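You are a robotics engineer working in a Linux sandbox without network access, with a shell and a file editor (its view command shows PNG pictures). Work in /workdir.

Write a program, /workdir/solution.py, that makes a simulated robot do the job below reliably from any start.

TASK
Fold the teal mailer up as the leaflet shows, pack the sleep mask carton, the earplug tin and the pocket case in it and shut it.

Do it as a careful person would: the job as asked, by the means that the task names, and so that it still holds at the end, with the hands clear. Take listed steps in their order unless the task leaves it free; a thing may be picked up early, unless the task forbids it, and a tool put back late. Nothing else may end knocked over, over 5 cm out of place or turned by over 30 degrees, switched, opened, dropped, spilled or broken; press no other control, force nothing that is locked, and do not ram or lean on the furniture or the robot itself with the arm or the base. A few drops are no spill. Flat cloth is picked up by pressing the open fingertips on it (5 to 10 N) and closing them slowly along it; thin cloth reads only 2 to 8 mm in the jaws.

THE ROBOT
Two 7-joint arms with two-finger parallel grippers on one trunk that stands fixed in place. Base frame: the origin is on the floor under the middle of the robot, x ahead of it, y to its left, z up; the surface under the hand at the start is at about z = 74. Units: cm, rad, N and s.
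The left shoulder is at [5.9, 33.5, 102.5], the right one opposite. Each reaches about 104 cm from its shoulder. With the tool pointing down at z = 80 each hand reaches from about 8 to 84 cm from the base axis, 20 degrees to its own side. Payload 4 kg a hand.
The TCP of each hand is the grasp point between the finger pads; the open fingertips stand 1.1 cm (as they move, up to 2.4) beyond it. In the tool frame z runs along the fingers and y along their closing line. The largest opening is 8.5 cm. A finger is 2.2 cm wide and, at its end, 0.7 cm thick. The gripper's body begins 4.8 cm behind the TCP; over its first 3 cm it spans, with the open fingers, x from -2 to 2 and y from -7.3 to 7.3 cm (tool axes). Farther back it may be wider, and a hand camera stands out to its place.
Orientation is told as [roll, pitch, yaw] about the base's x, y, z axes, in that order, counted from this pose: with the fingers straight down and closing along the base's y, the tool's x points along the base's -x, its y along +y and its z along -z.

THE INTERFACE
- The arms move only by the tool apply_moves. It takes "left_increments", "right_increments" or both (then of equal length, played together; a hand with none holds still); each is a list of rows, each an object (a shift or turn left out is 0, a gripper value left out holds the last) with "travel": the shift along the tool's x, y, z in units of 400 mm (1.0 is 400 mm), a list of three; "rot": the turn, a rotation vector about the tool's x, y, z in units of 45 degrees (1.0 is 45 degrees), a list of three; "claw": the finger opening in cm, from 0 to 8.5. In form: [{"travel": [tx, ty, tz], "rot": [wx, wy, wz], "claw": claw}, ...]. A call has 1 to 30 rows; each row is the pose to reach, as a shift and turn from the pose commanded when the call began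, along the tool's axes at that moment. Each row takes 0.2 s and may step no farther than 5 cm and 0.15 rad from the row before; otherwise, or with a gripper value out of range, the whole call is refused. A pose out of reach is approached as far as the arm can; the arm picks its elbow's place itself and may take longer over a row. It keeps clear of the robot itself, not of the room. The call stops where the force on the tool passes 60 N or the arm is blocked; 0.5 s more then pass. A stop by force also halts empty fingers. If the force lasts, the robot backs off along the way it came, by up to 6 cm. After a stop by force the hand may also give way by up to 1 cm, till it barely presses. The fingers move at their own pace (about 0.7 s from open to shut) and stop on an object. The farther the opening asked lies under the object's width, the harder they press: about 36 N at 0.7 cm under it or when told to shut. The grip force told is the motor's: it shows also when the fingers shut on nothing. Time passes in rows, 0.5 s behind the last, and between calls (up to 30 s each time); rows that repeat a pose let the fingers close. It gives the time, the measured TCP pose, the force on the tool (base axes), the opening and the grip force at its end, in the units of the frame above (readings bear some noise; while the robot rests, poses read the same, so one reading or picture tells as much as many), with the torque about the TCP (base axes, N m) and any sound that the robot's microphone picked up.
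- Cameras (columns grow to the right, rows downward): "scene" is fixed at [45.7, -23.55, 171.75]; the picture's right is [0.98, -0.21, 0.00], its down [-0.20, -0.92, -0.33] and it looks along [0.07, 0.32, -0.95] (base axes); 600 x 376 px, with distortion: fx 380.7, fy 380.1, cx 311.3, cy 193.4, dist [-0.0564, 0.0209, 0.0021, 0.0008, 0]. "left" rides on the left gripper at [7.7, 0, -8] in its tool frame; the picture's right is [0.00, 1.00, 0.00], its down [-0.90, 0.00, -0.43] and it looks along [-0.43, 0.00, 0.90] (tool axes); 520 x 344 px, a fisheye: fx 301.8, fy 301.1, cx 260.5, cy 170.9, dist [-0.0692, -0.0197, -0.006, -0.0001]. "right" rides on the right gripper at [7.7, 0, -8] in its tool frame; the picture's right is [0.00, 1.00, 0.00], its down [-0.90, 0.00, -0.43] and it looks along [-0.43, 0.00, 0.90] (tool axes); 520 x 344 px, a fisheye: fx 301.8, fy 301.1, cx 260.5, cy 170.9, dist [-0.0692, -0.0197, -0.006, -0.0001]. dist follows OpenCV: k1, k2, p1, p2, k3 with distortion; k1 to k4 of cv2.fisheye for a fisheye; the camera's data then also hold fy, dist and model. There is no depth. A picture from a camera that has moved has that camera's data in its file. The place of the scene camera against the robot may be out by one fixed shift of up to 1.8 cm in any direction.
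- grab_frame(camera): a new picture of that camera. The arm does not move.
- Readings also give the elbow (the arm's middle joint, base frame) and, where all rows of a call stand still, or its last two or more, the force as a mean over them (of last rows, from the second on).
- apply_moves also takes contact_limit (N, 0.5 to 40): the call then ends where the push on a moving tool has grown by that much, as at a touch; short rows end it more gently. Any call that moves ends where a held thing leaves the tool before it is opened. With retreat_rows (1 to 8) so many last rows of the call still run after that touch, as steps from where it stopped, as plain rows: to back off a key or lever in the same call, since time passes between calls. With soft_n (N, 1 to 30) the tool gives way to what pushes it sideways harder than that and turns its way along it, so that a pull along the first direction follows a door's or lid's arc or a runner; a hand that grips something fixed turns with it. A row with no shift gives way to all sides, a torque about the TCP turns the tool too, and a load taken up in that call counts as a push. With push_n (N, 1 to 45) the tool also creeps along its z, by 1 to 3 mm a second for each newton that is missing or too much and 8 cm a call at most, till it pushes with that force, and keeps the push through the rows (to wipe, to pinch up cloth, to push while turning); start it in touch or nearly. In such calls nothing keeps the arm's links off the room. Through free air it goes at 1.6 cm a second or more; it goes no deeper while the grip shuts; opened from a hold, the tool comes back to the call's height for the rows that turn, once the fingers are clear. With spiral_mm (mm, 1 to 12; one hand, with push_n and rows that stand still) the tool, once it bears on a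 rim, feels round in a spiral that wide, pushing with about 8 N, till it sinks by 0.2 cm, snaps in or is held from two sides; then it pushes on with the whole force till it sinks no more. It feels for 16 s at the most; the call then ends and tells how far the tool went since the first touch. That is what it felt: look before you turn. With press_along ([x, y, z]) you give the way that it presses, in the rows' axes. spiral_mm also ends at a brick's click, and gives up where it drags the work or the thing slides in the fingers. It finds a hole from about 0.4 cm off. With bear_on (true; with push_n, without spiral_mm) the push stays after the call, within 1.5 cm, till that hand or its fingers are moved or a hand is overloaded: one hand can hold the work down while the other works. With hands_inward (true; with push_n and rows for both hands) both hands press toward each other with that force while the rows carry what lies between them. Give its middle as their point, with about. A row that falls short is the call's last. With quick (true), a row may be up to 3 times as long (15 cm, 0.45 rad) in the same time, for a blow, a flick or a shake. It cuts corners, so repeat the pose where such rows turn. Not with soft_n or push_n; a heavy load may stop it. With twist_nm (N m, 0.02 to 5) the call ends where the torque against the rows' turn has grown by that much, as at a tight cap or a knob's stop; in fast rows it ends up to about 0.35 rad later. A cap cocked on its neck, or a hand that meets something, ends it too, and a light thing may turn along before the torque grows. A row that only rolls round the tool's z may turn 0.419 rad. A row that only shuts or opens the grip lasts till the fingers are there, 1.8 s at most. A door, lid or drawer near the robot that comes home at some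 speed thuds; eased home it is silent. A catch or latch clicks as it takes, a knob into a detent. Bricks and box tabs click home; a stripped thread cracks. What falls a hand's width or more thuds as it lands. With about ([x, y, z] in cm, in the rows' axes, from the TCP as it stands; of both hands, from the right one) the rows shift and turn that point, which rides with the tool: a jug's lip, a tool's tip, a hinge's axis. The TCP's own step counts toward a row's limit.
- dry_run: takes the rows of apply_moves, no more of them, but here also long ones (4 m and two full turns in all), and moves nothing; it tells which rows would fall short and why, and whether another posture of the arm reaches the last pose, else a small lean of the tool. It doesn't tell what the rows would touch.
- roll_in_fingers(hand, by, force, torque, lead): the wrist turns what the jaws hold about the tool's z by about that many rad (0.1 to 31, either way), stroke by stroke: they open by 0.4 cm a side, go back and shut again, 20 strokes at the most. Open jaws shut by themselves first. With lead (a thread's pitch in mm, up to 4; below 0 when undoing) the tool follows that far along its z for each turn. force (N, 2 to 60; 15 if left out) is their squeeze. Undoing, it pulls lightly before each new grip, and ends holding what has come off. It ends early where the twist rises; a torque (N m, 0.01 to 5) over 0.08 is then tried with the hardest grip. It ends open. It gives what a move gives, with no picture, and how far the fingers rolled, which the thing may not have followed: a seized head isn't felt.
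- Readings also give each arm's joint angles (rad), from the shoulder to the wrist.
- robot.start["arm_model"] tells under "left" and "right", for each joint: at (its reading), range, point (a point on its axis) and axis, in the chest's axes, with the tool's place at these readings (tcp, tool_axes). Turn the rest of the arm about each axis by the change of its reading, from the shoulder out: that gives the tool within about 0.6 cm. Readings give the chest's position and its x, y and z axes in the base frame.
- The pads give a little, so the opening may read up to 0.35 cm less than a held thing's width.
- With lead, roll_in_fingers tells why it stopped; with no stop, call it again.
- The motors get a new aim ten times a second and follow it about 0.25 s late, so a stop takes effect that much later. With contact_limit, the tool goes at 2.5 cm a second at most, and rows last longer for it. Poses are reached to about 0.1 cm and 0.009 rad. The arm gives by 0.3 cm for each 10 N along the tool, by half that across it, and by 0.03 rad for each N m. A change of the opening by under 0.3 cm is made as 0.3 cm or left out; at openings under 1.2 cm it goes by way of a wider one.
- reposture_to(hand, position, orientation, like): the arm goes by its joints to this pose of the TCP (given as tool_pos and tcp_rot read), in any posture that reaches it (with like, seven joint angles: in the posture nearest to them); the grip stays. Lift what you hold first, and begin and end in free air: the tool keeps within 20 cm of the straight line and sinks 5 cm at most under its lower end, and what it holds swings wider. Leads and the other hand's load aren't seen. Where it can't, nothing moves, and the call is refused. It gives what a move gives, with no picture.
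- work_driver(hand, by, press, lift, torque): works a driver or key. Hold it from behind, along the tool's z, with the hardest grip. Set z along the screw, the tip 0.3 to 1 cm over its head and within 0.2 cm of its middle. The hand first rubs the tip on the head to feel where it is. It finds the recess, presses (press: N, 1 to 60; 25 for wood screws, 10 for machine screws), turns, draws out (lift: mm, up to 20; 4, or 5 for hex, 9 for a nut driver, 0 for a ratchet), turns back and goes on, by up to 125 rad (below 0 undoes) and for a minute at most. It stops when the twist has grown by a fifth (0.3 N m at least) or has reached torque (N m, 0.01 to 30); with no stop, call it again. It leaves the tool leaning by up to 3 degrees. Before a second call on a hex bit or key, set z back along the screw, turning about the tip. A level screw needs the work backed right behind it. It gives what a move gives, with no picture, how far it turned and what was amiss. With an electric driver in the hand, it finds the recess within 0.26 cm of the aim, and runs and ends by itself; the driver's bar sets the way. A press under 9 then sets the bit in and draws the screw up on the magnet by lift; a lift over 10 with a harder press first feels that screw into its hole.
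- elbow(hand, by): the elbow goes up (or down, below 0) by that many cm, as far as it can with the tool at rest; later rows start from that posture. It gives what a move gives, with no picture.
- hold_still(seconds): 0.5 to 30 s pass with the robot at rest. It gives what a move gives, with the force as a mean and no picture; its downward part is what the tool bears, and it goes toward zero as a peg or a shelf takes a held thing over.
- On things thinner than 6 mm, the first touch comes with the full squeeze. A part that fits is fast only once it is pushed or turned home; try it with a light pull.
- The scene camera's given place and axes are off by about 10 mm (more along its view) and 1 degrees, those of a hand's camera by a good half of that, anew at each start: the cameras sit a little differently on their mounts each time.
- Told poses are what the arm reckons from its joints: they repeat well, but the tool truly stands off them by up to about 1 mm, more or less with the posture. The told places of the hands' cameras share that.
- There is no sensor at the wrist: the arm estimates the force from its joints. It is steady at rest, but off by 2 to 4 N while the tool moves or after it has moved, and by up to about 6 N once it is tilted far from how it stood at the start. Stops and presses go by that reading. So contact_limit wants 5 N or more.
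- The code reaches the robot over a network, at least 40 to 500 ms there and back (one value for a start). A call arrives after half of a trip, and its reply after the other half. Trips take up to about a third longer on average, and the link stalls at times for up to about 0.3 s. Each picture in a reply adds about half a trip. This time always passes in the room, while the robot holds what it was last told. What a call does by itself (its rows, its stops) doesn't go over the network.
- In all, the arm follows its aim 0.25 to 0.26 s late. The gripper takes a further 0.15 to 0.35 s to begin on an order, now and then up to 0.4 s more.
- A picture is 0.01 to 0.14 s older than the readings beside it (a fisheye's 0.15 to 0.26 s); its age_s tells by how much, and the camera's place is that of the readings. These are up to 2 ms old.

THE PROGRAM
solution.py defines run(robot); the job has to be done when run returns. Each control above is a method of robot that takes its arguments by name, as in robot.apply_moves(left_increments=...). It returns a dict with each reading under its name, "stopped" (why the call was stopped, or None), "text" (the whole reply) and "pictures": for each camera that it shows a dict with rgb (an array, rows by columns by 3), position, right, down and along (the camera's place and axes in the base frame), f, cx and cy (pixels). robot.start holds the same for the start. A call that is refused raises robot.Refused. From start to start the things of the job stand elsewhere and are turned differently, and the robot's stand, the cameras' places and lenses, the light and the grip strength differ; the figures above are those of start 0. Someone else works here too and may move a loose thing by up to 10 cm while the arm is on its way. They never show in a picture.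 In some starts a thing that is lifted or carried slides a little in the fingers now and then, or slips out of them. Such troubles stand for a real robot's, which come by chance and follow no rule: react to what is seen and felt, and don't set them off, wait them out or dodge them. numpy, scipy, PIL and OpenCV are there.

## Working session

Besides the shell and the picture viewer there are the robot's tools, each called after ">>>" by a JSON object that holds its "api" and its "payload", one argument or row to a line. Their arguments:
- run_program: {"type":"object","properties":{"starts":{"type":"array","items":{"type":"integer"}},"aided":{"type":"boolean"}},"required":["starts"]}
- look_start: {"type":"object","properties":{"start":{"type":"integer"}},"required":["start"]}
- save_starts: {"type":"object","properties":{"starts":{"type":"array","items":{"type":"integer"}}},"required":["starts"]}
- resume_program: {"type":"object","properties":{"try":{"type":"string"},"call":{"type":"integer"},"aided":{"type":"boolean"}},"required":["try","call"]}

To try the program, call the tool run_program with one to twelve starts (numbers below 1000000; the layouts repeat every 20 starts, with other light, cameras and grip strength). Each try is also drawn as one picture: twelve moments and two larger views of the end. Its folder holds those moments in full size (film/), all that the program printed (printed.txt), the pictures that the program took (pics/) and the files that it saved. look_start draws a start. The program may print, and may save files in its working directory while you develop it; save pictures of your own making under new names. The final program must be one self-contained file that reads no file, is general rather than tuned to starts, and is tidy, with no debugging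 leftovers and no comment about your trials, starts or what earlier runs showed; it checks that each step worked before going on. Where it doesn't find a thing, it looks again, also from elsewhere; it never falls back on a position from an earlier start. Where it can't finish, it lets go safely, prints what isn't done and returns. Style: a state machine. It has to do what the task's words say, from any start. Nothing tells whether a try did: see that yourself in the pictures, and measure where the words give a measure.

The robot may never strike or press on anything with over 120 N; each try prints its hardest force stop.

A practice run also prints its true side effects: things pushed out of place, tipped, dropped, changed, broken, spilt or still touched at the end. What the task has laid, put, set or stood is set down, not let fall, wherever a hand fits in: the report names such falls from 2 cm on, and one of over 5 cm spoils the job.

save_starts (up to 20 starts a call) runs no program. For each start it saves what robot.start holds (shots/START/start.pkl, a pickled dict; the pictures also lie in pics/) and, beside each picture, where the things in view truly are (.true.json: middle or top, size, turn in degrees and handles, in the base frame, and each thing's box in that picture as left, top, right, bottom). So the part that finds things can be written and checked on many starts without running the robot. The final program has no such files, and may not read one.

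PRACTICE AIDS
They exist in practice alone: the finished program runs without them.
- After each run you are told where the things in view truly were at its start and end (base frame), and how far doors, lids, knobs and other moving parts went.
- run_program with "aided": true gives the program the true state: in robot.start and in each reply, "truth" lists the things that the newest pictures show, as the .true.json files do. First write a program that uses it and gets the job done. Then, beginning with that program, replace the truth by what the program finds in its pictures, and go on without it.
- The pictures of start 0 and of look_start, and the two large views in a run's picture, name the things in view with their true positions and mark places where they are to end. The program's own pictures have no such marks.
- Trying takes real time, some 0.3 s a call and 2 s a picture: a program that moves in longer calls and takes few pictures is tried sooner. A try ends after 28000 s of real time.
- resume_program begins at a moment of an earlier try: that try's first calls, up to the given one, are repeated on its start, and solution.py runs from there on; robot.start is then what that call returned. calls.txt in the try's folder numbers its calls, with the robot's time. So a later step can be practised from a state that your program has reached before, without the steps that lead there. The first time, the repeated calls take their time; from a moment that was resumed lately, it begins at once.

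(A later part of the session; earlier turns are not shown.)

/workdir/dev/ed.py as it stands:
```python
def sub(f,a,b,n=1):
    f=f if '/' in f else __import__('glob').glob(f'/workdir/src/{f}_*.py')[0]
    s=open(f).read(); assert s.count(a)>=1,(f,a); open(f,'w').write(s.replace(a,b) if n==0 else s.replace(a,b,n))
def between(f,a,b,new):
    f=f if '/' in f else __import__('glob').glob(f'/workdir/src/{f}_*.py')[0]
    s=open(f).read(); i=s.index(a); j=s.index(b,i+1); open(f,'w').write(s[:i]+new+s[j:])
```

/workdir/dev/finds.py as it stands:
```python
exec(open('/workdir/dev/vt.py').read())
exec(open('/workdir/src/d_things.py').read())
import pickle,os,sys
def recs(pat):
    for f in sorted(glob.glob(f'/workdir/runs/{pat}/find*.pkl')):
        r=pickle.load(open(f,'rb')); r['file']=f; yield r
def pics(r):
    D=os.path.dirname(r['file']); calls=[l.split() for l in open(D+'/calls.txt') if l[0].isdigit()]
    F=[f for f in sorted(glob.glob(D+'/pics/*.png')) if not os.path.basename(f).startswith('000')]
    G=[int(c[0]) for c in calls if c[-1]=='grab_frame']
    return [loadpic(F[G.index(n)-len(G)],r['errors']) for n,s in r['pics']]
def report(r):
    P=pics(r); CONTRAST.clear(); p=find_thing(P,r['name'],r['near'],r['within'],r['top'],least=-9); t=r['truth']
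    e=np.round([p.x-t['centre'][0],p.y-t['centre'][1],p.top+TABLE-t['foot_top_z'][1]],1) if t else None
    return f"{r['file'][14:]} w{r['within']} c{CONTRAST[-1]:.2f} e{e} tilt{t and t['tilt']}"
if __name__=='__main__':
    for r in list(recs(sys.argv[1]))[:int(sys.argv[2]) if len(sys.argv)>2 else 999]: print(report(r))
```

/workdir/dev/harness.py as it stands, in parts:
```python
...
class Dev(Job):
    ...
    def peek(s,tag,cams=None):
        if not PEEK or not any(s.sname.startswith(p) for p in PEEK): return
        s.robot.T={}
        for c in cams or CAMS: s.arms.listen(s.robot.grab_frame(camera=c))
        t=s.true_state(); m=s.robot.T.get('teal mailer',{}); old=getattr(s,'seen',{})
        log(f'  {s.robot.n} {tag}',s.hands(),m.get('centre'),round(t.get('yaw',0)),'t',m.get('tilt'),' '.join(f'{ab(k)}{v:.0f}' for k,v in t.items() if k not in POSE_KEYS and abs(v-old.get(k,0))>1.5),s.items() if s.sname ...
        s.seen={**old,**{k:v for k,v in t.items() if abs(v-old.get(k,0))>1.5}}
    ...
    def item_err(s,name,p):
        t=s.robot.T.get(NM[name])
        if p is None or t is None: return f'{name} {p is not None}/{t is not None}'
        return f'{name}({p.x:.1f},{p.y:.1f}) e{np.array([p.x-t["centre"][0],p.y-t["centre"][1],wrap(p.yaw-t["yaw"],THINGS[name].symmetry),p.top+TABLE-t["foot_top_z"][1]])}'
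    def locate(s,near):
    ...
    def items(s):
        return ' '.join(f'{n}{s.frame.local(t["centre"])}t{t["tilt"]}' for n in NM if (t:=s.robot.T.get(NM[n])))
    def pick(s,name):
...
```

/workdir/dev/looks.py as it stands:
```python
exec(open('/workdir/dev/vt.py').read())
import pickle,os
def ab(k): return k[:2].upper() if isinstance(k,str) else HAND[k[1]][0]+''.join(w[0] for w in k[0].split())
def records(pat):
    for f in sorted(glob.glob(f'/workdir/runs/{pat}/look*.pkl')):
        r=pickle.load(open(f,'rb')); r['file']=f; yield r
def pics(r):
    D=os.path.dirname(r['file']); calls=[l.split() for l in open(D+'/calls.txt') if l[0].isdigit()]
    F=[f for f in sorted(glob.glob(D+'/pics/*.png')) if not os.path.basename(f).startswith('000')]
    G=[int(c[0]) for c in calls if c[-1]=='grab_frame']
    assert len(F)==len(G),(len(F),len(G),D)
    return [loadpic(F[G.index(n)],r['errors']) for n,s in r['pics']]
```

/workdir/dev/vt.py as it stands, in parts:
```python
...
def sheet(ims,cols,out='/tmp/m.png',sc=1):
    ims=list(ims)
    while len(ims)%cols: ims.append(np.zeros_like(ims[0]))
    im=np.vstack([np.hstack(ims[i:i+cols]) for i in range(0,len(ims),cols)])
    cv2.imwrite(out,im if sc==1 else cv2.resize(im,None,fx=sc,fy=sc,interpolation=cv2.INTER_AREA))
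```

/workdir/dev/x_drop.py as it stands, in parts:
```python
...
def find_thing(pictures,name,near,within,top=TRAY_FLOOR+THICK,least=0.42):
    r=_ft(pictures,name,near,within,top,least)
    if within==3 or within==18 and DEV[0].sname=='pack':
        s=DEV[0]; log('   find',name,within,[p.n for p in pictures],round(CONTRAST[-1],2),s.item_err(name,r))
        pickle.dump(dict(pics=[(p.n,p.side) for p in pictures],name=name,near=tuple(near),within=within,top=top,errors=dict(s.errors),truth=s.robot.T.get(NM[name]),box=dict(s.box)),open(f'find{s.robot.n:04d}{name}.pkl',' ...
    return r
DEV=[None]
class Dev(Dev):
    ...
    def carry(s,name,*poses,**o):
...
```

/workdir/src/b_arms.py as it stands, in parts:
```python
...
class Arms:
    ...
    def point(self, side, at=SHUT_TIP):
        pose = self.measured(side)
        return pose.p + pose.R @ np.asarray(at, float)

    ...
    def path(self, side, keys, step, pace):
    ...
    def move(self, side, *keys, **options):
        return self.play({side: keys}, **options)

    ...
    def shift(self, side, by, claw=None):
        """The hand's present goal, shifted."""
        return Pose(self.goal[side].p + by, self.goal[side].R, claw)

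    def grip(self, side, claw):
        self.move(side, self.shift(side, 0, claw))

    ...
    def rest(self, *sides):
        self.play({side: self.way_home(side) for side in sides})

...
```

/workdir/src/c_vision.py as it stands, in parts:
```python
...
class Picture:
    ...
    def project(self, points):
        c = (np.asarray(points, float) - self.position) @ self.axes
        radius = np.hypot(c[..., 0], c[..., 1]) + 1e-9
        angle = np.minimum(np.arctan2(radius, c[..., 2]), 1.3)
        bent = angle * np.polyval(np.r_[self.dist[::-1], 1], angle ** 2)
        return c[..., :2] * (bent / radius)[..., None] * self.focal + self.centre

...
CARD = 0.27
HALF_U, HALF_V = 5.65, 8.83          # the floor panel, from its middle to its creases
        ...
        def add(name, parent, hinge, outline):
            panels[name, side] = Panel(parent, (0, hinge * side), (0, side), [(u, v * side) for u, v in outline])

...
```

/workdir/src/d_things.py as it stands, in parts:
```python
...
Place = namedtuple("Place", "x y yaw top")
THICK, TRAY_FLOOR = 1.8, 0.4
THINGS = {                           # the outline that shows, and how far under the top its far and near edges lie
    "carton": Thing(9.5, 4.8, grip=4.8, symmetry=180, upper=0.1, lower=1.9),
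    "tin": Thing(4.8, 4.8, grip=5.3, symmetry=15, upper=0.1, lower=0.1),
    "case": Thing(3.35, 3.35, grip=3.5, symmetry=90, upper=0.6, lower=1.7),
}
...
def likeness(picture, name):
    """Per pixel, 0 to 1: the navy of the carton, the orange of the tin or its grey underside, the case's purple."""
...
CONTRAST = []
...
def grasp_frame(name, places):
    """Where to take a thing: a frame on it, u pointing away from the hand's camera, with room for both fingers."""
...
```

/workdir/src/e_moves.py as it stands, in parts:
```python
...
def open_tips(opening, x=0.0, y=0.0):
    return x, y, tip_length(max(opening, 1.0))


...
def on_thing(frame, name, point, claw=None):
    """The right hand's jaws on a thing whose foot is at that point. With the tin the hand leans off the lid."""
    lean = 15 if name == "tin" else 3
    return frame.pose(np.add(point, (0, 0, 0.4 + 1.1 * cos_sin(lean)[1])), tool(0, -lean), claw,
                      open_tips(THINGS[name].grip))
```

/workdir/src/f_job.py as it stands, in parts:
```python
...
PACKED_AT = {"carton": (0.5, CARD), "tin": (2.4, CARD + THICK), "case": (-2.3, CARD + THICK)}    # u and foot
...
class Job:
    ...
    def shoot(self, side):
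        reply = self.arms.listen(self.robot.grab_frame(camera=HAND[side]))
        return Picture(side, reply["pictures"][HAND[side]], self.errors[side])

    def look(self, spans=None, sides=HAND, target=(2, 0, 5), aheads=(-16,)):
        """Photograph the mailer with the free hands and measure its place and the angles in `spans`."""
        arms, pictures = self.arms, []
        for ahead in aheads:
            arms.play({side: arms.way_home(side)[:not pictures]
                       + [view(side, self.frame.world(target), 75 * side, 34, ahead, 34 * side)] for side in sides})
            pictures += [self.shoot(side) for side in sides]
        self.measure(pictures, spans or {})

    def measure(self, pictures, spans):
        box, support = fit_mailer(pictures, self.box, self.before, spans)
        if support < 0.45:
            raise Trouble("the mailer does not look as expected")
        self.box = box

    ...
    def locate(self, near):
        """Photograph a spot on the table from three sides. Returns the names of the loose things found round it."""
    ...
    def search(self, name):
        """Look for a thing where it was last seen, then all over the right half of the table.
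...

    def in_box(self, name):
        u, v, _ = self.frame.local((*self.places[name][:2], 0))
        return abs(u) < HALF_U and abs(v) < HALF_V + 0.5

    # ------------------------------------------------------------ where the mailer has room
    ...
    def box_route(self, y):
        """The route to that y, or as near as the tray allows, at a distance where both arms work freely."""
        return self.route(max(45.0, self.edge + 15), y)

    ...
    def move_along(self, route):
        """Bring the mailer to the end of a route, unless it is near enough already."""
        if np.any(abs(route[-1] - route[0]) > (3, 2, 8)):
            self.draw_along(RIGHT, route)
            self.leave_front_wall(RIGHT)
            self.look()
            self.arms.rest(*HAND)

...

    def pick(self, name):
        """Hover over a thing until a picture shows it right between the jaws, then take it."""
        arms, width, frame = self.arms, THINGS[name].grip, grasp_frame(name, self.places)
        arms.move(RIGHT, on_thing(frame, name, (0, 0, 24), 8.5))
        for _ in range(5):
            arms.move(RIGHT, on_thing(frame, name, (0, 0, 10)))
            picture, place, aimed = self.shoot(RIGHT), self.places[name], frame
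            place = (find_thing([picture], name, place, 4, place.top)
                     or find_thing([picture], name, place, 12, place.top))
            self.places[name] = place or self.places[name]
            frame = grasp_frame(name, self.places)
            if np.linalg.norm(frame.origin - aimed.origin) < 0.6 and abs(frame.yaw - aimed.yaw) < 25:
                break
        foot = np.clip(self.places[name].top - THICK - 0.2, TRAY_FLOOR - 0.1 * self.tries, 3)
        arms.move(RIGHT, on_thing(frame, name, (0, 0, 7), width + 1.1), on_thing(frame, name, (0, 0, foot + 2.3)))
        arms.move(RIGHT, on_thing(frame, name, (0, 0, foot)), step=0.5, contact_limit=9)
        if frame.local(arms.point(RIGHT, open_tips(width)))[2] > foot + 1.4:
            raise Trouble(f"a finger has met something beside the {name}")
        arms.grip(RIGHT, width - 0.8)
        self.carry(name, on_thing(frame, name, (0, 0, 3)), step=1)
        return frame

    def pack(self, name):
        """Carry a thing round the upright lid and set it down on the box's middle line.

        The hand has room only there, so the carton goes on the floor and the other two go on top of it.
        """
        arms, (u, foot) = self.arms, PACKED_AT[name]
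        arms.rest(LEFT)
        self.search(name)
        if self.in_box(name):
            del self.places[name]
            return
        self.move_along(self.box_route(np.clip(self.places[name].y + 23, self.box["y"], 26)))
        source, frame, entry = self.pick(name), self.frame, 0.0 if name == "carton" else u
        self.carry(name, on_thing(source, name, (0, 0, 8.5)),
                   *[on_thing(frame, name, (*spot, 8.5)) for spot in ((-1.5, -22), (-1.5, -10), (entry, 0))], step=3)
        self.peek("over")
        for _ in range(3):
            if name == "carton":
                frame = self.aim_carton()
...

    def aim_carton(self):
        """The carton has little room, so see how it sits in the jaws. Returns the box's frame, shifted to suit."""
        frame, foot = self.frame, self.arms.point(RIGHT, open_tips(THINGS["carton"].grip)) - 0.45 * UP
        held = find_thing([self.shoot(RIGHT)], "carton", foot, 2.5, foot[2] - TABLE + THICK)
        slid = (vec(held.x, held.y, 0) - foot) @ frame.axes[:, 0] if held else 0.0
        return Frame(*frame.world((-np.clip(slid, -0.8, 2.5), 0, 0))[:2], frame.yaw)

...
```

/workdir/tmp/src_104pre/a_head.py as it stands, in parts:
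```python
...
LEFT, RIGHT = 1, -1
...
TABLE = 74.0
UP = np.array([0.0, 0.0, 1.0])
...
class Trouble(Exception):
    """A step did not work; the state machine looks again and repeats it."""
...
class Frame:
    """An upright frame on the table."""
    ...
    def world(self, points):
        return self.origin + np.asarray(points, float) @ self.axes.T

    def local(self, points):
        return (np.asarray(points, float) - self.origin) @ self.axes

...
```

>>> {"api": "resume_program", "payload": {
  "try": "103_start122",
  "call": 278,
  "aided": true
}}

```text
start 122: the program ran to its end; ended at 742 s after 76 calls; force stops 0; side effects: order tin was dropped, not set down; earplug tin was let fall 7 cm into its place; picture: runs/106_start122/film.png
truly, at the start (base frame, cm): teal mailer middle [36.8, 25.8, 74.1], turned -103.0 degrees; sleep mask carton middle [59.2, -20.6, 75.3], turned -166.0 degrees; teal mailer inside top [37.2, 25.7, 74.3], turned -103.0 degrees; earplug tin middle [57.6, -13.2, 75.3], turned -178.0 degrees; pocket case middle [55.7, -6.5, 75.3], turned -162.0 degrees; order tray middle [57.7, -13.7, 74.5], turned -168.0 degrees; teal mailer left back ear middle [47.7, 34.5, 74.1], turned to 0.0 degrees (shut 90.0, open 0.0); teal mailer left lid wing middle [56.1, 31.5, 74.1], turned to 0.0 degrees (shut 90.0, open 0.0); teal mailer left outer wall middle [39.5, 37.5, 74.1], turned to -0.0 degrees (shut 90.0, open 0.0); teal mailer left wall top middle [40.3, 40.8, 74.1], turned to 0.0 degrees (shut 90.0, open 0.0); teal mailer back wall middle [45.4, 23.8, 74.1], turned to -0.0 degrees (shut 90.0, open 0.0); teal mailer left inner wall middle [41.1, 44.2, 74.1], turned to 0.0 degrees (shut 90.0, open 0.0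); teal mailer lid middle [53.8, 21.8, 74.1], turned to -0.0 degrees (shut 90.0, open 0.0); teal mailer left front ear middle [30.8, 38.5, 74.1], turned to -0.0 degrees (shut 90.0, open 0.0); teal mailer tuck flap middle [61.8, 19.9, 74.1], turned to -0.0 degrees (shut 90.0, open 0.0); teal mailer right lid wing middle [51.5, 12.0, 74.1], turned to 0.0 degrees (shut 90.0, open 0.0)
truly, at the end (base frame, cm): teal mailer middle [45.0, 10.0, 74.1], turned -90.0 degrees; sleep mask carton middle [45.4, 10.1, 75.2], turned 0.0 degrees; teal mailer inside top [45.4, 10.0, 74.3], turned -90.0 degrees; earplug tin middle [43.3, -7.0, 74.9], turned 140.0 degrees; pocket case middle [55.7, -6.5, 75.3], turned -162.0 degrees; teal mailer tuck flap middle [50.9, 10.0, 94.2], turned to -0.0 degrees (shut 90.0, open 0.0); teal mailer right lid wing middle [50.8, 0.0, 86.0], turned to 1.1 degrees (shut 90.0, open 0.0); teal mailer lid middle [50.8, 10.0, 85.9], turned to 0.1 degrees (shut 90.0, open 0.0); teal mailer right wall top middle [45.0, 1.5, 80.4], turned to 92.8 degrees (shut 90.0, open 0.0); teal mailer right outer wall middle [45.0, 1.1, 77.3], turned to 89.6 degrees (shut 90.0, open 0.0); teal mailer right inner wall middle [45.0, 1.9, 77.3], turned to 86.5 degrees (shut 90.0, open 0.0); teal mailer front wall middle [39.4, 10.0, 77.3], turned to 89.9 degrees (shut 90.0, open 0.0); teal mailer left lid wing middle [50.8, 20.0, 86.0], turned to 0.1 degrees (shut 90.0, open 0.0); teal mailer left wall top middle [45.0, 18.5, 80.4], turned to 93.0 degrees (shut 90.0, open 0.0); teal mailer back wall middle [50.7, 10.0, 77.3], turned to 89.4 degrees (shut 90.0, open 0.0); teal mailer left inner wall middle [45.0, 18.1, 77.3], turned to 86.3 degrees (shut 90.0, open 0.0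)
truly, parts that move: teal mailer left back ear turns from 90 (shut) to 0 (open) degrees: 0 at the start, 0 to 89.5 on the way, 89.5 at the end; teal mailer left lid wing turns from 90 (shut) to 0 (open) degrees: 0 at the start, 0 to 0.1 on the way, 0.1 at the end; teal mailer left outer wall turns from 90 (shut) to 0 (open) degrees: -0 at the start, -0 to 89.6 on the way, 89.6 at the end; teal mailer left wall top turns from 90 (shut) to 0 (open) degrees: 0 at the start, 0 to 93 on the way, 93 at the end; teal mailer back wall turns from 90 (shut) to 0 (open) degrees: -0 at the start, -0 to 89.4 on the way, 89.4 at the end; teal mailer left inner wall turns from 90 (shut) to 0 (open) degrees: 0 at the start, 0 to 86.3 on the way, 86.3 at the end; teal mailer lid turns from 90 (shut) to 0 (open) degrees: -0 at the start, -0 to 0.1 on the way, 0.1 at the end; teal mailer left front ear turns from 90 (shut) to 0 (open) degrees: -0 at the start, -0 to -0 on the way, -0 at the end
pack: the tin is not in the jaws
```

```bash
cd /workdir && cut -c1-220 runs/106_start122/log.txt | tail -22
```

```text
  318 locate tin(57.5,-13.3) e[-0.1 -0.1  2.2 -0.3] case(55.6,-6.4) e[-0.1  0.1  2.2 -0.3] [73. 67.]
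  325 picked |r[ 12.8 -23.5   3.2] F[-2. -1. -1.] o5.28 [79.]
  330 dropped |r[-1.4 -9.7  8.7] F[-1. -0. -0.] o4.49 [45.0, 10.0, 74.1] 0 t 0  carton[0.4 0.  1.2]t0 tin[ -1.6 -17.1   0.9]t180 case[ 10.8 -16.5   1.3]t0
  TROUBLE 331 the tin is not in the jaws ['pack:1339', 'carry:1590', 'carry:1302'] |r[-1.4 -9.7  8.7] F[-2. -0. -0.] o4.49
337 == pack ('tin',) try1 t=720
  346 look [45.  10.1 -0.2] err [ 0.   0.1 -0.2] sup 0.78 
solution.py", line 944, in locate
    found = {name: find_thing(pictures, name, near, 18) for name in (THINGS if self.tray is None else self.places)}
                   ~~~~~~~~~~^^^^^^^^^^^^^^^^^^^^^^^^^^
  File "solution.py", line 1575, in find_thing
    r=_ft(pictures,name,near,within,top,least)
  File "solution.py", line 663, in find_thing
    return find_thing(pictures, "overturned tin", near, within, top) if name == "tin" else None
           ~~~~~~~~~~^^^^^^^^^^^^^^^^^^^^^^^^^^^^^^^^^^^^^^^^^^^^^^^
  File "solution.py", line 1577, in find_thing
    s=DEV[0]; log('   find',name,within,[p.n for p in pictures],round(CONTRAST[-1],2),s.item_err(name,r))
                                                                                      ~~~~~~~~~~^^^^^^^^
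  File "solution.py", line 1516, in item_err
    t=s.robot.T.get(NM[name])
                    ~~^^^^^^
KeyError: 'overturned tin'
```

```bash
cd /workdir && sed -i "1i NM['overturned tin']=NM['tin']" dev/x_drop.py && sed -i 's/THINGS\[name\].symmetry/SHAPES[name].symmetry/' dev/harness.py && sed -i "s/for n in NM if/for n in THINGS if/" dev/harness.py && dev/mk "PEEK=['pack']; STOP=None; HALT=False; TRUTH=False; CAMS=('scene',); DROP={'tin':-9.7,'case':-7.0}" dev/x_drop.py
```

```text
(no output)
```

>>> {"api": "resume_program", "payload": {
  "try": "103_start122",
  "call": 278,
  "aided": true
}}

```text
start 122: the program ran to its end; ended at 1088 s after 261 calls; force stops 0; side effects: order case was dropped, not set down; pocket case was let fall 7 cm into its place; picture: runs/107_start122/film.png
truly, at the start (base frame, cm): teal mailer middle [36.8, 25.8, 74.1], turned -103.0 degrees; sleep mask carton middle [59.2, -20.6, 75.3], turned -166.0 degrees; teal mailer inside top [37.2, 25.7, 74.3], turned -103.0 degrees; earplug tin middle [57.6, -13.2, 75.3], turned -178.0 degrees; pocket case middle [55.7, -6.5, 75.3], turned -162.0 degrees; order tray middle [57.7, -13.7, 74.5], turned -168.0 degrees; teal mailer left back ear middle [47.7, 34.5, 74.1], turned to 0.0 degrees (shut 90.0, open 0.0); teal mailer left lid wing middle [56.1, 31.5, 74.1], turned to 0.0 degrees (shut 90.0, open 0.0); teal mailer left outer wall middle [39.5, 37.5, 74.1], turned to -0.0 degrees (shut 90.0, open 0.0); teal mailer left wall top middle [40.3, 40.8, 74.1], turned to 0.0 degrees (shut 90.0, open 0.0); teal mailer back wall middle [45.4, 23.8, 74.1], turned to -0.0 degrees (shut 90.0, open 0.0); teal mailer left inner wall middle [41.1, 44.2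, 74.1], turned to 0.0 degrees (shut 90.0, open 0.0); teal mailer lid middle [53.8, 21.8, 74.1], turned to -0.0 degrees (shut 90.0, open 0.0); teal mailer left front ear middle [30.8, 38.5, 74.1], turned to -0.0 degrees (shut 90.0, open 0.0); teal mailer tuck flap middle [61.8, 19.9, 74.1], turned to -0.0 degrees (shut 90.0, open 0.0); teal mailer right lid wing middle [51.5, 12.0, 74.1], turned to 0.0 degrees (shut 90.0, open 0.0)
truly, at the end (base frame, cm): teal mailer left wall top middle [45.4, 18.4, 80.4], turned to 94.2 degrees (shut 90.0, open 0.0); order tray middle [57.7, -13.7, 74.5], turned -168.0 degrees; teal mailer left outer wall middle [45.4, 18.7, 77.3], turned to 89.6 degrees (shut 90.0, open 0.0); teal mailer left lid wing middle [45.5, 17.6, 78.1], turned to 88.2 degrees (shut 90.0, open 0.0); teal mailer left inner wall middle [45.4, 18.0, 77.3], turned to 86.0 degrees (shut 90.0, open 0.0); teal mailer right wall top middle [45.0, 1.3, 80.4], turned to 92.6 degrees (shut 90.0, open 0.0)
truly, parts that move: teal mailer left back ear turns from 90 (shut) to 0 (open) degrees: 0 at the start, 0 to 89.5 on the way, 89.5 at the end; teal mailer left lid wing turns from 90 (shut) to 0 (open) degrees: 0 at the start, 0 to 168.2 on the way, 88.2 at the end; teal mailer left outer wall turns from 90 (shut) to 0 (open) degrees: -0 at the start, -0 to 90.4 on the way, 89.6 at the end; teal mailer left wall top turns from 90 (shut) to 0 (open) degrees: 0 at the start, 0 to 94.3 on the way, 94.2 at the end; teal mailer back wall turns from 90 (shut) to 0 (open) degrees: -0 at the start, -0 to 90.4 on the way, 90.4 at the end; teal mailer left inner wall turns from 90 (shut) to 0 (open) degrees: 0 at the start, 0 to 86.5 on the way, 86 at the end; teal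 mailer lid turns from 90 (shut) to 0 (open) degrees: -0 at the start, -0 to 90.4 on the way, 90.3 at the end; teal mailer left front ear turns from 90 (shut) to 0 (open) degrees: -0 at the start, -0 to 89.5 on the way, 89.5 at the end
pack: the tin is not in the jaws
pack: the tin is not seen in the box
pack: the case is not in the jaws
The mailer is folded, packed and shut.
```

```bash
cd /workdir && cut -c1-220 runs/107_start122/log.txt | tail -n +14 | head -60
```

```text
   find case 18 [314, 316, 318] 0.69 case(55.7,-6.5) e[-0.  -0.   0.5 -0.2]
  318 locate tin(57.5,-13.3) e[-0.1 -0.1  4.1 -0.2] case(55.7,-6.5) e[-0.  -0.   0.5 -0.2] [74. 69.]
  325 picked |r[ 12.9 -23.5   3.3] F[-3.  1. -0.] o5.32 [75.]
  330 dropped |r[-1.3 -9.7  8.9] F[-0.  0.  0.] o4.49 [45.0, 10.0, 74.1] 0 t 0  carton[0.5 0.  1.2]t0 tin[ -1.6 -16.    0.9]t180 case[ 10.8 -16.5   1.3]t0
  TROUBLE 331 the tin is not in the jaws ['pack:1339', 'carry:1591', 'carry:1302'] |r[-1.3 -9.7  8.9] F[-0.  0.  0.] o4.49
337 == pack ('tin',) try1 t=720
  346 look [45.  10.1 -0.2] err [-0.   0.1 -0.2] sup 0.77 
   find overturned tin 18 [350, 352, 354] 0.15 overturned tin False/True
   find tin 18 [350, 352, 354] 0.15 tin False/True
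   find case 18 [350, 352, 354] 0.49 case(55.6,-6.5) e[-0.1 -0.  -1.  -0.1]
  354 locate case(55.6,-6.5) e[-0.1 -0.  -1.  -0.1] [ 0. 15. 49.]
   find overturned tin 18 [357, 359, 361] 0.23 overturned tin False/True
   find tin 18 [357, 359, 361] 0.23 tin False/True
   find case 18 [357, 359, 361] 0.69 case(55.7,-6.5) e[-0.  -0.   2.3 -0. ]
  361 locate case(55.7,-6.5) e[-0.  -0.   2.3 -0. ] [ 1. 23. 69.]
   find overturned tin 18 [364, 366, 368] 0.13 overturned tin False/True
   find tin 18 [364, 366, 368] 0.13 tin False/True
   find case 18 [364, 366, 368] 0.17 case False/True
  368 locate [ 2. 13. 17.]
   find overturned tin 18 [371, 373, 375] 0.57 overturned tin(43.5,-6.0) e[ 0.2 -0.1  5.6  0.1]
   find tin 18 [371, 373, 375] 0.57 tin(43.5,-6.0) e[ 0.2 -0.1  5.6  0.1]
   find case 18 [371, 373, 375] 0.78 case(55.7,-6.5) e[-0.  -0.   0.9 -0.1]
  375 locate tin(43.5,-6.0) e[ 0.2 -0.1  5.6  0.1] case(55.7,-6.5) e[-0.  -0.   0.9 -0.1] [ 1. 57. 78.]
  383 look [45.  17.  -0.6] err [-0.   0.1 -0.6] sup 0.78 
  391 picked |r[ -1.2 -23.    3.5] F[-3. -0. -1.] o5.16 [ 0. 24.  0. 29.]
  393 over |r[2.4 0.  8.9] F[-2.  0. -0.] o5.16 [45.0, 16.9, 74.1] 0 t 0  carton[0.5 0.2 1.2]t0 tin[ 2.1 -0.   9.1]t180 case[ 10.9 -23.3   1.3]t0
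   ! 394 ["stopped in row 18 (right hand): the force on the tool changed by as much as was asked; the commanded pose now lies on the row's line, as far along as the tool got"]
  395 down |r[2.4 0.  2.8] F[-2.  0. -1.] o5.16 [45.0, 16.9, 74.1] 0 t 0  carton[0.5 0.2 1.2]t0 tin[ 2.1 -0.   3. ]t180 case[ 10.9 -23.3   1.3]t0
  398 inside |r[ 0.  -0.  14.4] F[-1. -1. -0.] o6.28 [45.0, 16.9, 74.1] 0 t 0  carton[0.5 0.2 1.2]t0 tin[2.1 0.1 3. ]t180 case[ 10.9 -23.3   1.3]t0
   find overturned tin 3 [399] 0.37 overturned tin False/True
   find tin 3 [399] 0.37 tin False/True
  TROUBLE 399 the tin is not seen in the box ['pack:1362'] |r[ 0.  -0.  14.4] F[-1. -1. -0.] o6.28
405 == pack ('tin',) try2 t=836
  414 look [45.  17.  -0.4] err [-0.   0.1 -0.4] sup 0.74 
   find overturned tin 18 [418, 420, 422] 0.34 overturned tin False/True
   find tin 18 [418, 420, 422] 0.34 tin False/True
   find case 18 [418, 420, 422] 0.08 case False/True
  422 locate [ 0. 34.  8.]
423 == pack ('case',) try0 t=859
   find case 18 [430, 432, 434] 0.7 case(55.7,-6.5) e[-0.   0.   2.2 -0.3]
  434 locate case(55.7,-6.5) e[-0.   0.   2.2 -0.3] [70.]
  441 picked |r[ 10.8 -23.3   3.6] F[-1. -1.  0.] o3.52 [49.]
  446 dropped |r[-2.  -7.   9.1] F[-1.  0.  2.] o2.72 [45.0, 16.9, 74.1] 0 t 0  carton[0.5 0.1 1.2]t0 tin[2.1 0.  3. ]t180 case[-1.8 -5.3  1.2]t180
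  TROUBLE 447 the case is not in the jaws ['pack:1339', 'carry:1591', 'carry:1302'] |r[-2.  -7.   9.1] F[-1.  0.  2.] o2.72
453 == pack ('case',) try1 t=909
  462 look [45.  17.  -0.6] err [-0.   0.1 -0.6] sup 0.75 
   find case 18 [466, 468, 470] 0.45 case(42.9,11.7) e[-0.2  0.  -2.5  0.7]
  470 locate case(42.9,11.7) e[-0.2  0.  -2.5  0.7] [45.]
471 == fold_wing (1,) try0 t=933
  482 look [45.1  9.8 -0.7] err [ 0.   0.  -0.7] sup 0.77 
  494 look [45.2 10.  -1.1] err [-0.1  0.1 -0.1] sup 0.76 lw 87/85 LI 1/0
495 == fold_wing (-1,) try0 t=980
  509 look [45.1 10.  -1.8] err [-0.   0.1 -0.8] sup 0.76 rw 84/86 LI 1/0
510 == shut_lid () try0 t=1011
  538 look [45.1  9.9 -1.5] err [-0.1  0.1 -0.5] sup 0.74 LI 91/90
539 end 1088.1
```

```bash
cd /workdir && python3 - <<'EOF'
import sys; sys.path.insert(0,'dev')
from ed import *
between('f','''    def pick(self, name):''','''    def aim_carton(self):''','''    def pick(self, name):
        """Hover over a thing until a picture shows it right between the jaws, then take it."""
        def aim():
            return Frame(*self.places[name][:2], self.box["yaw"]) if inside else grasp_frame(name, self.places)

        arms, width, inside = self.arms, THINGS[name].grip, self.in_box(name)
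        frame = aim()
        arms.move(RIGHT, on_thing(frame, name, (0, 0, 24), 8.5))
        for _ in range(5):
            arms.move(RIGHT, on_thing(frame, name, (0, 0, 10)))
            picture, place, aimed = self.shoot(RIGHT), self.places[name], frame
            place = (find_thing([picture], name, place, 4, place.top)
                     or not inside and find_thing([picture], name, place, 12, place.top))
            self.places[name] = place or self.places[name]
            frame = aim()
            if np.linalg.norm(frame.origin - aimed.origin) < 0.6 and abs(frame.yaw - aimed.yaw) < 25:
                break
        foot = np.clip(self.places[name].top - THICK - 0.2, TRAY_FLOOR - 0.1 * self.tries, 3)
        foot, opening = (PACKED_AT[name][1] + 0.1, width + 2) if inside else (foot, width + 1.1)
        arms.move(RIGHT, on_thing(frame, name, (0, 0, 7), opening), on_thing(frame, name, (0, 0, foot + 2.3)))
        arms.move(RIGHT, on_thing(frame, name, (0, 0, foot)), step=0.5, contact_limit=9)
        if frame.local(arms.point(RIGHT, open_tips(width)))[2] > foot + 1.4:
            raise Trouble(f"a finger has met something beside the {name}")
        arms.grip(RIGHT, width - 0.8)
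        self.carry(name, on_thing(frame, name, (0, 0, foot + 2.6)), step=1)
        return frame

    def pack(self, name):
        """Carry a thing round the upright lid and set it down on the box's middle line.

        The hand has room only there, so the carton goes on the floor and the other two go on top of it.
        A thing that has slipped into the box is taken again and set down properly, if the jaws can get at it.
        """
        arms, (u, foot), way_round = self.arms, PACKED_AT[name], [(-1.5, -22), (-1.5, -10)]
        arms.rest(LEFT)
        self.search(name)
        if not self.in_box(name):
            self.move_along(self.box_route(np.clip(self.places[name].y + 23, self.box["y"], 26)))
        elif self.in_box(name, 2.0) and self.tries < self.TRIES - 1:
            self.places[name], way_round = self.places[name]._replace(top=foot + THICK), []
        else:
            print(f"The {name} has slipped into the box and stays as it fell.")
            del self.places[name]
            return
        source, frame, entry = self.pick(name), self.frame, 0.0 if name == "carton" else u
        self.carry(name, on_thing(source, name, (0, 0, 8.5)),
                   *[on_thing(frame, name, (*spot, 8.5)) for spot in way_round + [(entry, 0)]], step=3)
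        self.peek("over")
        for _ in range(3):
            if name == "carton":
                frame = self.aim_carton()
            way_down = (entry, 0, 8.5), (entry, 0, foot + 0.9), (u, 0, foot + 0.6), (u, 0, CARD - 0.2)
            self.carry(name, *[on_thing(frame, name, point) for point in way_down], step=0.5, contact_limit=9)
            if frame.local(arms.point(RIGHT))[2] < 5:
                break
            self.carry(name, on_thing(frame, name, (entry, 0, 8.5)))
            self.measure([self.shoot(RIGHT)], {})
            frame = self.frame
        else:
            self.carry(name, *[on_thing(frame, name, (*spot, 8.5)) for spot in way_round[:1]],
                       on_thing(source, name, (0, 0, 8.5)))
            self.carry(name, on_thing(source, name, (0, 0, 0)), step=0.5, contact_limit=9)
            raise Trouble(f"the {name} does not go in")
        self.peek("down")
        arms.grip(RIGHT, THINGS[name].grip + 0.9)
        arms.move(RIGHT, arms.shift(RIGHT, 3 * UP), on_thing(frame, name, (0, 0, 14)), step=1.5)
        self.peek("inside")
        self.check_packed(name)

    def check_packed(self, name):
        """Look down into the box; if the thing does not show clearly, make sure that it lies nowhere round it."""
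        u, foot = PACKED_AT[name]
        self.places[name] = place = Place(*self.frame.world((u, 0, 0))[:2], self.box["yaw"], foot + THICK)
        shows = find_thing([self.shoot(RIGHT)], name, place, 3, place.top, least=0.3)
        self.arms.move(RIGHT, on_thing(self.frame, name, (-3, -8, 26), 8.5))
        if not shows and name in self.locate(place) and not self.in_box(name):
            raise Trouble(f"the {name} is not in the box")
        del self.places[name]

''')
sub('f','''    def in_box(self, name):
        u, v, _ = self.frame.local((*self.places[name][:2], 0))
        return abs(u) < HALF_U and abs(v) < HALF_V + 0.5
''','''    def in_box(self, name, half_width=HALF_V + 0.5):
        u, v, _ = self.frame.local((*self.places[name][:2], 0))
        return abs(u) < HALF_U and abs(v) < half_width
''')
sub('d','''"overturned tin", near, within, top) if''','''"overturned tin", near, within, top, least) if''')
sub('dev/x_drop.py',"within==3 or","within in (3,4) and DEV[0].sname=='pack' or")
EOF
dev/mk "PEEK=['pack']; STOP='fold_wing'; HALT=False; TRUTH=False; CAMS=('scene',); DROP={'carton':0,'tin':0,'case':0}" dev/x_drop.py
```

```text
(no output)
```

>>> {"api": "resume_program", "payload": {
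  "try": "103_start122",
  "call": 278,
  "aided": true
}}

```text
start 122: the program ran to its end; ended at 920 s after 200 calls; force stops 0; side effects: order mask was dropped, not set down; sleep mask carton was let fall 6 cm into its place; pocket case was let fall 5 cm into its place; picture: runs/108_start122/film.png
truly, at the start (base frame, cm): teal mailer middle [36.8, 25.8, 74.1], turned -103.0 degrees; sleep mask carton middle [59.2, -20.6, 75.3], turned -166.0 degrees; teal mailer inside top [37.2, 25.7, 74.3], turned -103.0 degrees; earplug tin middle [57.6, -13.2, 75.3], turned -178.0 degrees; pocket case middle [55.7, -6.5, 75.3], turned -162.0 degrees; order tray middle [57.7, -13.7, 74.5], turned -168.0 degrees; teal mailer left back ear middle [47.7, 34.5, 74.1], turned to 0.0 degrees (shut 90.0, open 0.0); teal mailer left lid wing middle [56.1, 31.5, 74.1], turned to 0.0 degrees (shut 90.0, open 0.0); teal mailer left outer wall middle [39.5, 37.5, 74.1], turned to -0.0 degrees (shut 90.0, open 0.0); teal mailer left wall top middle [40.3, 40.8, 74.1], turned to 0.0 degrees (shut 90.0, open 0.0); teal mailer back wall middle [45.4, 23.8, 74.1], turned to -0.0 degrees (shut 90.0, open 0.0); teal mailer left inner wall middle [41.1, 44.2, 74.1], turned to 0.0 degrees (shut 90.0, open 0.0); teal mailer lid middle [53.8, 21.8, 74.1], turned to -0.0 degrees (shut 90.0, open 0.0); teal mailer left front ear middle [30.8, 38.5, 74.1], turned to -0.0 degrees (shut 90.0, open 0.0); teal mailer tuck flap middle [61.8, 19.9, 74.1], turned to -0.0 degrees (shut 90.0, open 0.0); teal mailer right lid wing middle [51.5, 12.0, 74.1], turned to 0.0 degrees (shut 90.0, open 0.0)
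truly, at the end (base frame, cm): teal mailer middle [45.3, 16.3, 74.1], turned -91.0 degrees; sleep mask carton middle [45.8, 16.5, 75.2], turned -1.0 degrees; teal mailer inside top [45.7, 16.3, 74.3], turned -91.0 degrees; earplug tin middle [47.8, 16.4, 77.0], turned -156.0 degrees; pocket case middle [43.1, 16.4, 77.0], turned -91.0 degrees; teal mailer tuck flap middle [51.4, 16.2, 94.2], turned to -0.0 degrees (shut 90.0, open 0.0); teal mailer right lid wing middle [51.0, 6.2, 86.0], turned to 1.1 degrees (shut 90.0, open 0.0); teal mailer lid middle [51.2, 16.2, 85.9], turned to -1.2 degrees (shut 90.0, open 0.0); teal mailer right wall top middle [45.2, 7.8, 80.4], turned to 92.8 degrees (shut 90.0, open 0.0); teal mailer right inner wall middle [45.2, 8.2, 77.3], turned to 86.5 degrees (shut 90.0, open 0.0); teal mailer right outer wall middle [45.2, 7.4, 77.3], turned to 89.6 degrees (shut 90.0, open 0.0); teal mailer left lid wing middle [51.3, 26.3, 86.0], turned to 0.1 degrees (shut 90.0, open 0.0); teal mailer front wall middle [39.6, 16.3, 77.3], turned to 90.1 degrees (shut 90.0, open 0.0); teal mailer left wall top middle [45.4, 24.8, 80.4], turned to 92.9 degrees (shut 90.0, open 0.0); teal mailer back wall middle [51.0, 16.2, 77.3], turned to 89.4 degrees (shut 90.0, open 0.0); teal mailer left inner wall middle [45.4, 24.4, 77.3], turned to 86.4 degrees (shut 90.0, open 0.0)
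truly, parts that move: teal mailer left back ear turns from 90 (shut) to 0 (open) degrees: 0 at the start, 0 to 89.5 on the way, 89.5 at the end; teal mailer left lid wing turns from 90 (shut) to 0 (open) degrees: 0 at the start, 0 to 0.1 on the way, 0.1 at the end; teal mailer left outer wall turns from 90 (shut) to 0 (open) degrees: -0 at the start, -0 to 89.6 on the way, 89.6 at the end; teal mailer left wall top turns from 90 (shut) to 0 (open) degrees: 0 at the start, 0 to 93 on the way, 92.9 at the end; teal mailer back wall turns from 90 (shut) to 0 (open) degrees: -0 at the start, -0 to 89.4 on the way, 89.4 at the end; teal mailer left inner wall turns from 90 (shut) to 0 (open) degrees: 0 at the start, 0 to 86.4 on the way, 86.4 at the end; teal mailer lid turns from 90 (shut) to 0 (open) degrees: -0 at the start, -3.1 to 0.1 on the way, -1.2 at the end; teal mailer left front ear turns from 90 (shut) to 0 (open) degrees: -0 at the start, -0 to 89.5 on the way, 89.5 at the end
pack: the carton is not in the jaws
pack: the tin is not in the jaws
pack: the case is not in the jaws
```

```bash
cd /workdir && grep -v " locate " runs/108_start122/log.txt | sed 's/\[45.*t 0 //' | cut -c1-170 | tail -n +3 | head -90
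```

```text
   find carton 18 [285, 287, 289] 0.68 carton(59.2,-20.6) e[ 0.  -0.  -0.3 -0.2]
   find tin 18 [285, 287, 289] 0.63 tin(57.6,-13.2) e[-0.  -0.   6.2 -0. ]
   find case 18 [285, 287, 289] 0.75 case(55.7,-6.4) e[ 0.   0.1  0.2 -0.1]
   find carton 4 [292] 0.73 carton(59.0,-20.5) e[-0.2  0.1  0.  -0.2]
  296 picked |r[ 14.2 -30.5   3.3] F[-1. -2.  0.] o4.72 [73.]
  302 dropped |r[-0.1 -0.   8.7] F[-1. -0.  1.] o4.04  carton[-0.2  0.   1.2]t0 tin[ 12.7 -23.2   1.3]t0 case[ 10.8 -16.5   1.3]t0
  TROUBLE 303 the carton is not in the jaws ['pack:1349', 'carry:1608', 'carry:1302'] |r[-0.1 -0.   8.7] F[-1. -0.  1.] o4.04
309 == pack ('carton',) try1 t=681
  318 look [45.2 10.1  0.2] err [0.2 0.1 0.2] sup 0.75 
   find carton 18 [322, 324, 326] 0.53 carton(44.8,10.1) e[-0.   0.   0.4  0.5]
   find overturned tin 18 [322, 324, 326] 0.16 overturned tin False/True
   find tin 18 [322, 324, 326] 0.16 tin False/True
   find case 18 [322, 324, 326] 0.5 case(55.7,-6.5) e[ 0.  -0.   7.1 -0.2]
   find carton 4 [329] 0.63 carton(45.3,10.0) e[ 0.5 -0.1 -0.3 -0. ]
  333 picked |r[ 0.3 -0.1  3.2] F[-1. -0.  1.] o4.72 [63.]
  335 over |r[ 0.2 -0.1  8.7] F[-3. -1.  1.] o4.72  carton[-0.5 -0.   9.4]t0 tin[ 12.4 -23.4   1.3]t0 case[ 10.5 -16.7   1.3]t0
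  338 down |r[ 1.2 -0.   0.5] F[-3. -0.  7.] o4.72 LI-3 carton[0.5 0.  1.2]t0 tin[ 12.4 -23.4   1.3]t0 case[ 10.5 -16.7   1.3]t0
  341 inside |r[ 0.7 -0.  14.2] F[ 0.  1. -0.] o5.72 LI-2 carton[0.6 0.  1.2]t0 tin[ 12.4 -23.4   1.3]t0 case[ 10.5 -16.7   1.3]t0
   find carton 3 [342] 0.42 carton(46.9,10.1) e[ 1.1 -0.1 -0.3 -0.1]
343 == pack ('tin',) try0 t=724
   find tin 18 [350, 352, 354] 0.75 tin(57.6,-13.4) e[-0.  -0.2 -5.7 -0.2]
   find case 18 [350, 352, 354] 0.72 case(55.6,-6.5) e[-0.1 -0.   0.8 -0.2]
   find tin 4 [357] 0.87 tin(57.8,-13.4) e[ 0.2 -0.2  1.8 -0.2]
  361 picked |r[ 12.7 -23.6   3.4] F[-1.  0. -1.] o5.24 [87.]
  366 dropped |r[ 2.5 -0.1  8.7] F[-2. -0. -0.] o4.52  carton[0.6 0.  1.2]t0 tin[ 2.1 -0.1  3. ]t0 case[ 10.5 -16.7   1.3]t0
  TROUBLE 367 the tin is not in the jaws ['pack:1349', 'carry:1608', 'carry:1302'] |r[ 2.5 -0.1  8.7] F[-2. -0. -0.] o4.52
373 == pack ('tin',) try1 t=769
  382 look [45.5 10.2 -0.3] err [ 0.2  0.2 -0.3] sup 0.70 
   find overturned tin 18 [386, 388, 390] 0.17 overturned tin False/True
   find tin 18 [386, 388, 390] 0.17 tin False/True
   find case 18 [386, 388, 390] 0.45 case(55.6,-6.6) e[-0.1 -0.1  2.7 -0.2]
   find tin 4 [393] 0.56 tin(47.5,10.1) e[ 0.2 -0.  -4.8 -0. ]
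  397 picked |r[2.2 0.  5.2] F[-2.  0. -1.] o5.28 [56.]
  399 over |r[ 2.6 -0.   8.9] F[-2.  0. -2.] o5.28  carton[0.3 0.1 1.2]t0 tin[ 2.2 -0.   9.3]t0 case[ 10.3 -16.6   1.3]t0
   ! 400 ["stopped in row 17 (right hand): the force on the tool changed by as much as was asked; the commanded pose now lies on the row's line, as far along as the tool 
  401 down |r[ 2.7 -0.   2.7] F[-2.  0.  1.] o5.28  carton[0.3 0.1 1.2]t0 tin[2.3 0.1 3. ]t0 case[ 10.3 -16.6   1.3]t0
  404 inside |r[ 0.  -0.  14.4] F[-2.  1. -1.] o6.28  carton[0.3 0.1 1.2]t0 tin[ 2.3 -0.   3. ]t0 case[ 10.3 -16.6   1.3]t0
   find tin 3 [405] 0.84 tin(48.0,10.1) e[ 0.2 -0.  -2.8 -0.1]
406 == pack ('case',) try0 t=811
   find case 18 [413, 415, 417] 0.69 case(55.7,-6.5) e[ 0.  -0.   0.8 -0.3]
  425 look [45.5 16.4 -0.9] err [0.2 0.1 0.1] sup 0.73 
   find case 4 [429] 0.39 case False/True
  433 picked |r[ 10.8 -22.8   3.3] F[-2.  0.  0.] o3.48 [39. 39.]
  438 dropped |r[-2.  -0.   8.8] F[-1. -0.  1.] o2.68  carton[0.3 0.  1.2]t0 tin[2.3 0.1 3. ]t0 case[-2.2 -0.1  3. ]t0
  TROUBLE 439 the case is not in the jaws ['pack:1349', 'carry:1608', 'carry:1302'] |r[-2.  -0.   8.8] F[-1. -0.  1.] o2.68
445 == pack ('case',) try1 t=878
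  454 look [45.6 16.4 -0.7] err [0.3 0.1 0.3] sup 0.74 
   find case 18 [458, 460, 462] 0.33 case False/True
   find case 4 [465] 0.25 case False/True
  469 picked |r[-2.4 -0.   5.2] F[-0.  1. -1.] o3.52 [25.]
  471 over |r[-2.5  0.1  8.9] F[-1.  0.  0.] o3.52  carton[0.2 0.  1.2]t0 tin[2.2 0.1 3. ]t0 case[-2.5  0.   9.4]t0
   ! 472 ["stopped in row 18 (right hand): the force on the tool changed by as much as was asked; the commanded pose now lies on the row's line, as far along as the tool 
  473 down |r[-2.5 -0.   2.5] F[-1.  2.  1.] o3.52  carton[0.2 0.1 1.2]t0 tin[2.2 0.1 3. ]t0 case[-2.5  0.   3. ]t0
  476 inside |r[ 0.1  0.  14.3] F[-0. -0.  1.] o4.39  carton[0.2 0.1 1.2]t0 tin[2.2 0.1 3. ]t0 case[-2.5  0.   3. ]t0
   find case 3 [477] 0.31 case(43.8,17.0) e[ 0.7  0.6  0.4 -0. ]
478 == fold_wing (1,) try0 t=920
```

```bash
cd /workdir && cat > tmp/inbox.py <<'EOF'
exec(open('/workdir/dev/looks.py').read())
exec(open('/workdir/src/d_things.py').read())
AT={"carton": (0.5, CARD), "tin": (2.4, CARD + THICK), "case": (-2.3, CARD + THICK)}
ims=[];seen=set()
for r in records('103_*'):
    D=os.path.dirname(r['file'])
    if r['state']!='fold_wing' or D in seen: continue
    seen.add(D); P=pics(r); b=r['fit']; F=Frame(b['x'],b['y'],b['yaw']); out=D[-3:]
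    for n in ('tin','case'):
        CONTRAST.clear(); p=find_thing(P,n,F.world((AT[n][0],0,0)),3,AT[n][1]+THICK,least=-9); out+=f' {n} {CONTRAST[0]:.2f} {F.local((p.x,p.y,p.top+TABLE)).round(1)}'
    print(out)
    if len(ims)<8:
        p=P[len(ims)%2]; c=p.project(F.world((0,0,3))).astype(int); s=np.s_[c[1]-50:c[1]+50,c[0]-70:c[0]+70]
        ims.append(cv2.resize(np.hstack([np.clip(p.rgb[:,:,::-1]*200/p.white,0,255).astype('u1')[s],cv2.cvtColor((likeness(p,'case')*255).astype('u1'),8)[s]]),None,fx=2,fy=2))
sheet(ims,2,'/workdir/tmp/m.png')
EOF
python3 tmp/inbox.py
```

```text
122 tin 0.56 [ 2.3 -0.1  4. ] case 0.39 [-1.8  0.3  4.3]
124 tin 0.59 [2.5 0.1 3.7] case 0.41 [-1.6  0.1  4.1]
125 tin 0.67 [2.7 0.1 3.5] case 0.40 [-1.6  0.1  4. ]
126 tin 0.72 [ 2.4 -0.1  3.7] case 0.40 [-1.7 -0.1  4.1]
127 tin 0.54 [ 2.4 -0.2  3.6] case 0.40 [-1.7 -0.3  4.2]
129 tin 0.55 [ 2.2 -0.   3.8] case 0.35 [-2.9 -0.   4. ]
130 tin 0.46 [2.5 0.1 3.6] case 0.41 [-1.6 -0.1  4.2]
132 tin 0.61 [ 2.3 -0.2  3.7] case 0.36 [-2.6 -0.2  4. ]
138 tin 0.75 [2.4 0.  3.6] case 0.38 [-1.8  0.1  4.2]
139 tin 0.75 [2.4 0.1 3.8] case 0.39 [-2.6  0.   3.8]
```

View /workdir/tmp/m.png

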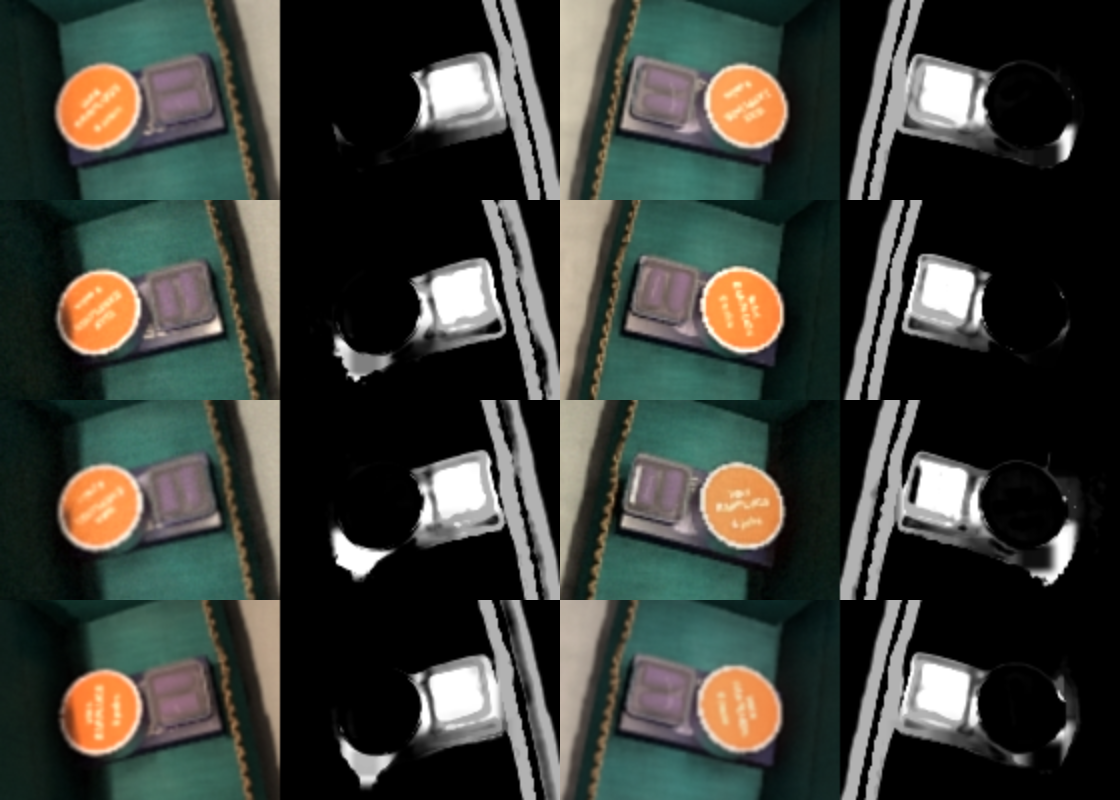

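```bash
cd /workdir && python3 - <<'EOF'
import sys; sys.path.insert(0,'dev')
from ed import *
between('f','''        self.peek("inside")''','''    def aim_carton(self):''','''        self.peek("inside")
        arms.move(RIGHT, on_thing(frame, name, (-3, -8, 26), 8.5))
        self.check_packed(name, Place(*frame.world((u, 0, 0))[:2], frame.yaw, foot + THICK))

    def check_packed(self, name, place):
        """Measure the box anew and see that a thing lies where it was set down; if in doubt, look all round."""
        self.places[name] = place
        if not find_thing(self.look(), name, place, 3, place.top, least=0.3):
            self.locate(place)
        if not self.in_box(name):
            raise Trouble(f"the {name} is not in the box")
        del self.places[name]

''')
sub('f','''        self.measure(pictures, spans or {})
''','''        self.measure(pictures, spans or {})
        return pictures
''')
EOF
cat > tmp/ft.py <<'EOF'
__name__='x'
exec(open('/workdir/dev/finds.py').read())
R=[r for r in recs('107_start122') if r['name']=='overturned tin'][:4]
ims=[]
for r in R:
    print(report(r)); P=pics(r)
    if r is R[0] or r is R[1] or r is R[3]:
      for p in P:
        ims.append(np.vstack([np.clip(p.rgb[:,:,::-1],0,255).astype('u1'),cv2.cvtColor((likeness(p,'overturned tin')*255).astype('u1'),8)]))
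sheet(ims,5,'/workdir/tmp/m.png',0.55)
EOF
python3 tmp/ft.py
```

```text
107_start122/find0354overturned tin.pkl w18 c0.15 e[12.5 -1.2 -0.9] tilt180
107_start122/find0361overturned tin.pkl w18 c0.23 e[13.3 -0.8 -0.8] tilt180
107_start122/find0368overturned tin.pkl w18 c0.13 e[3.1 5.7 0.7] tilt180
107_start122/find0375overturned tin.pkl w18 c0.57 e[ 0.2 -0.1  0.1] tilt180
```

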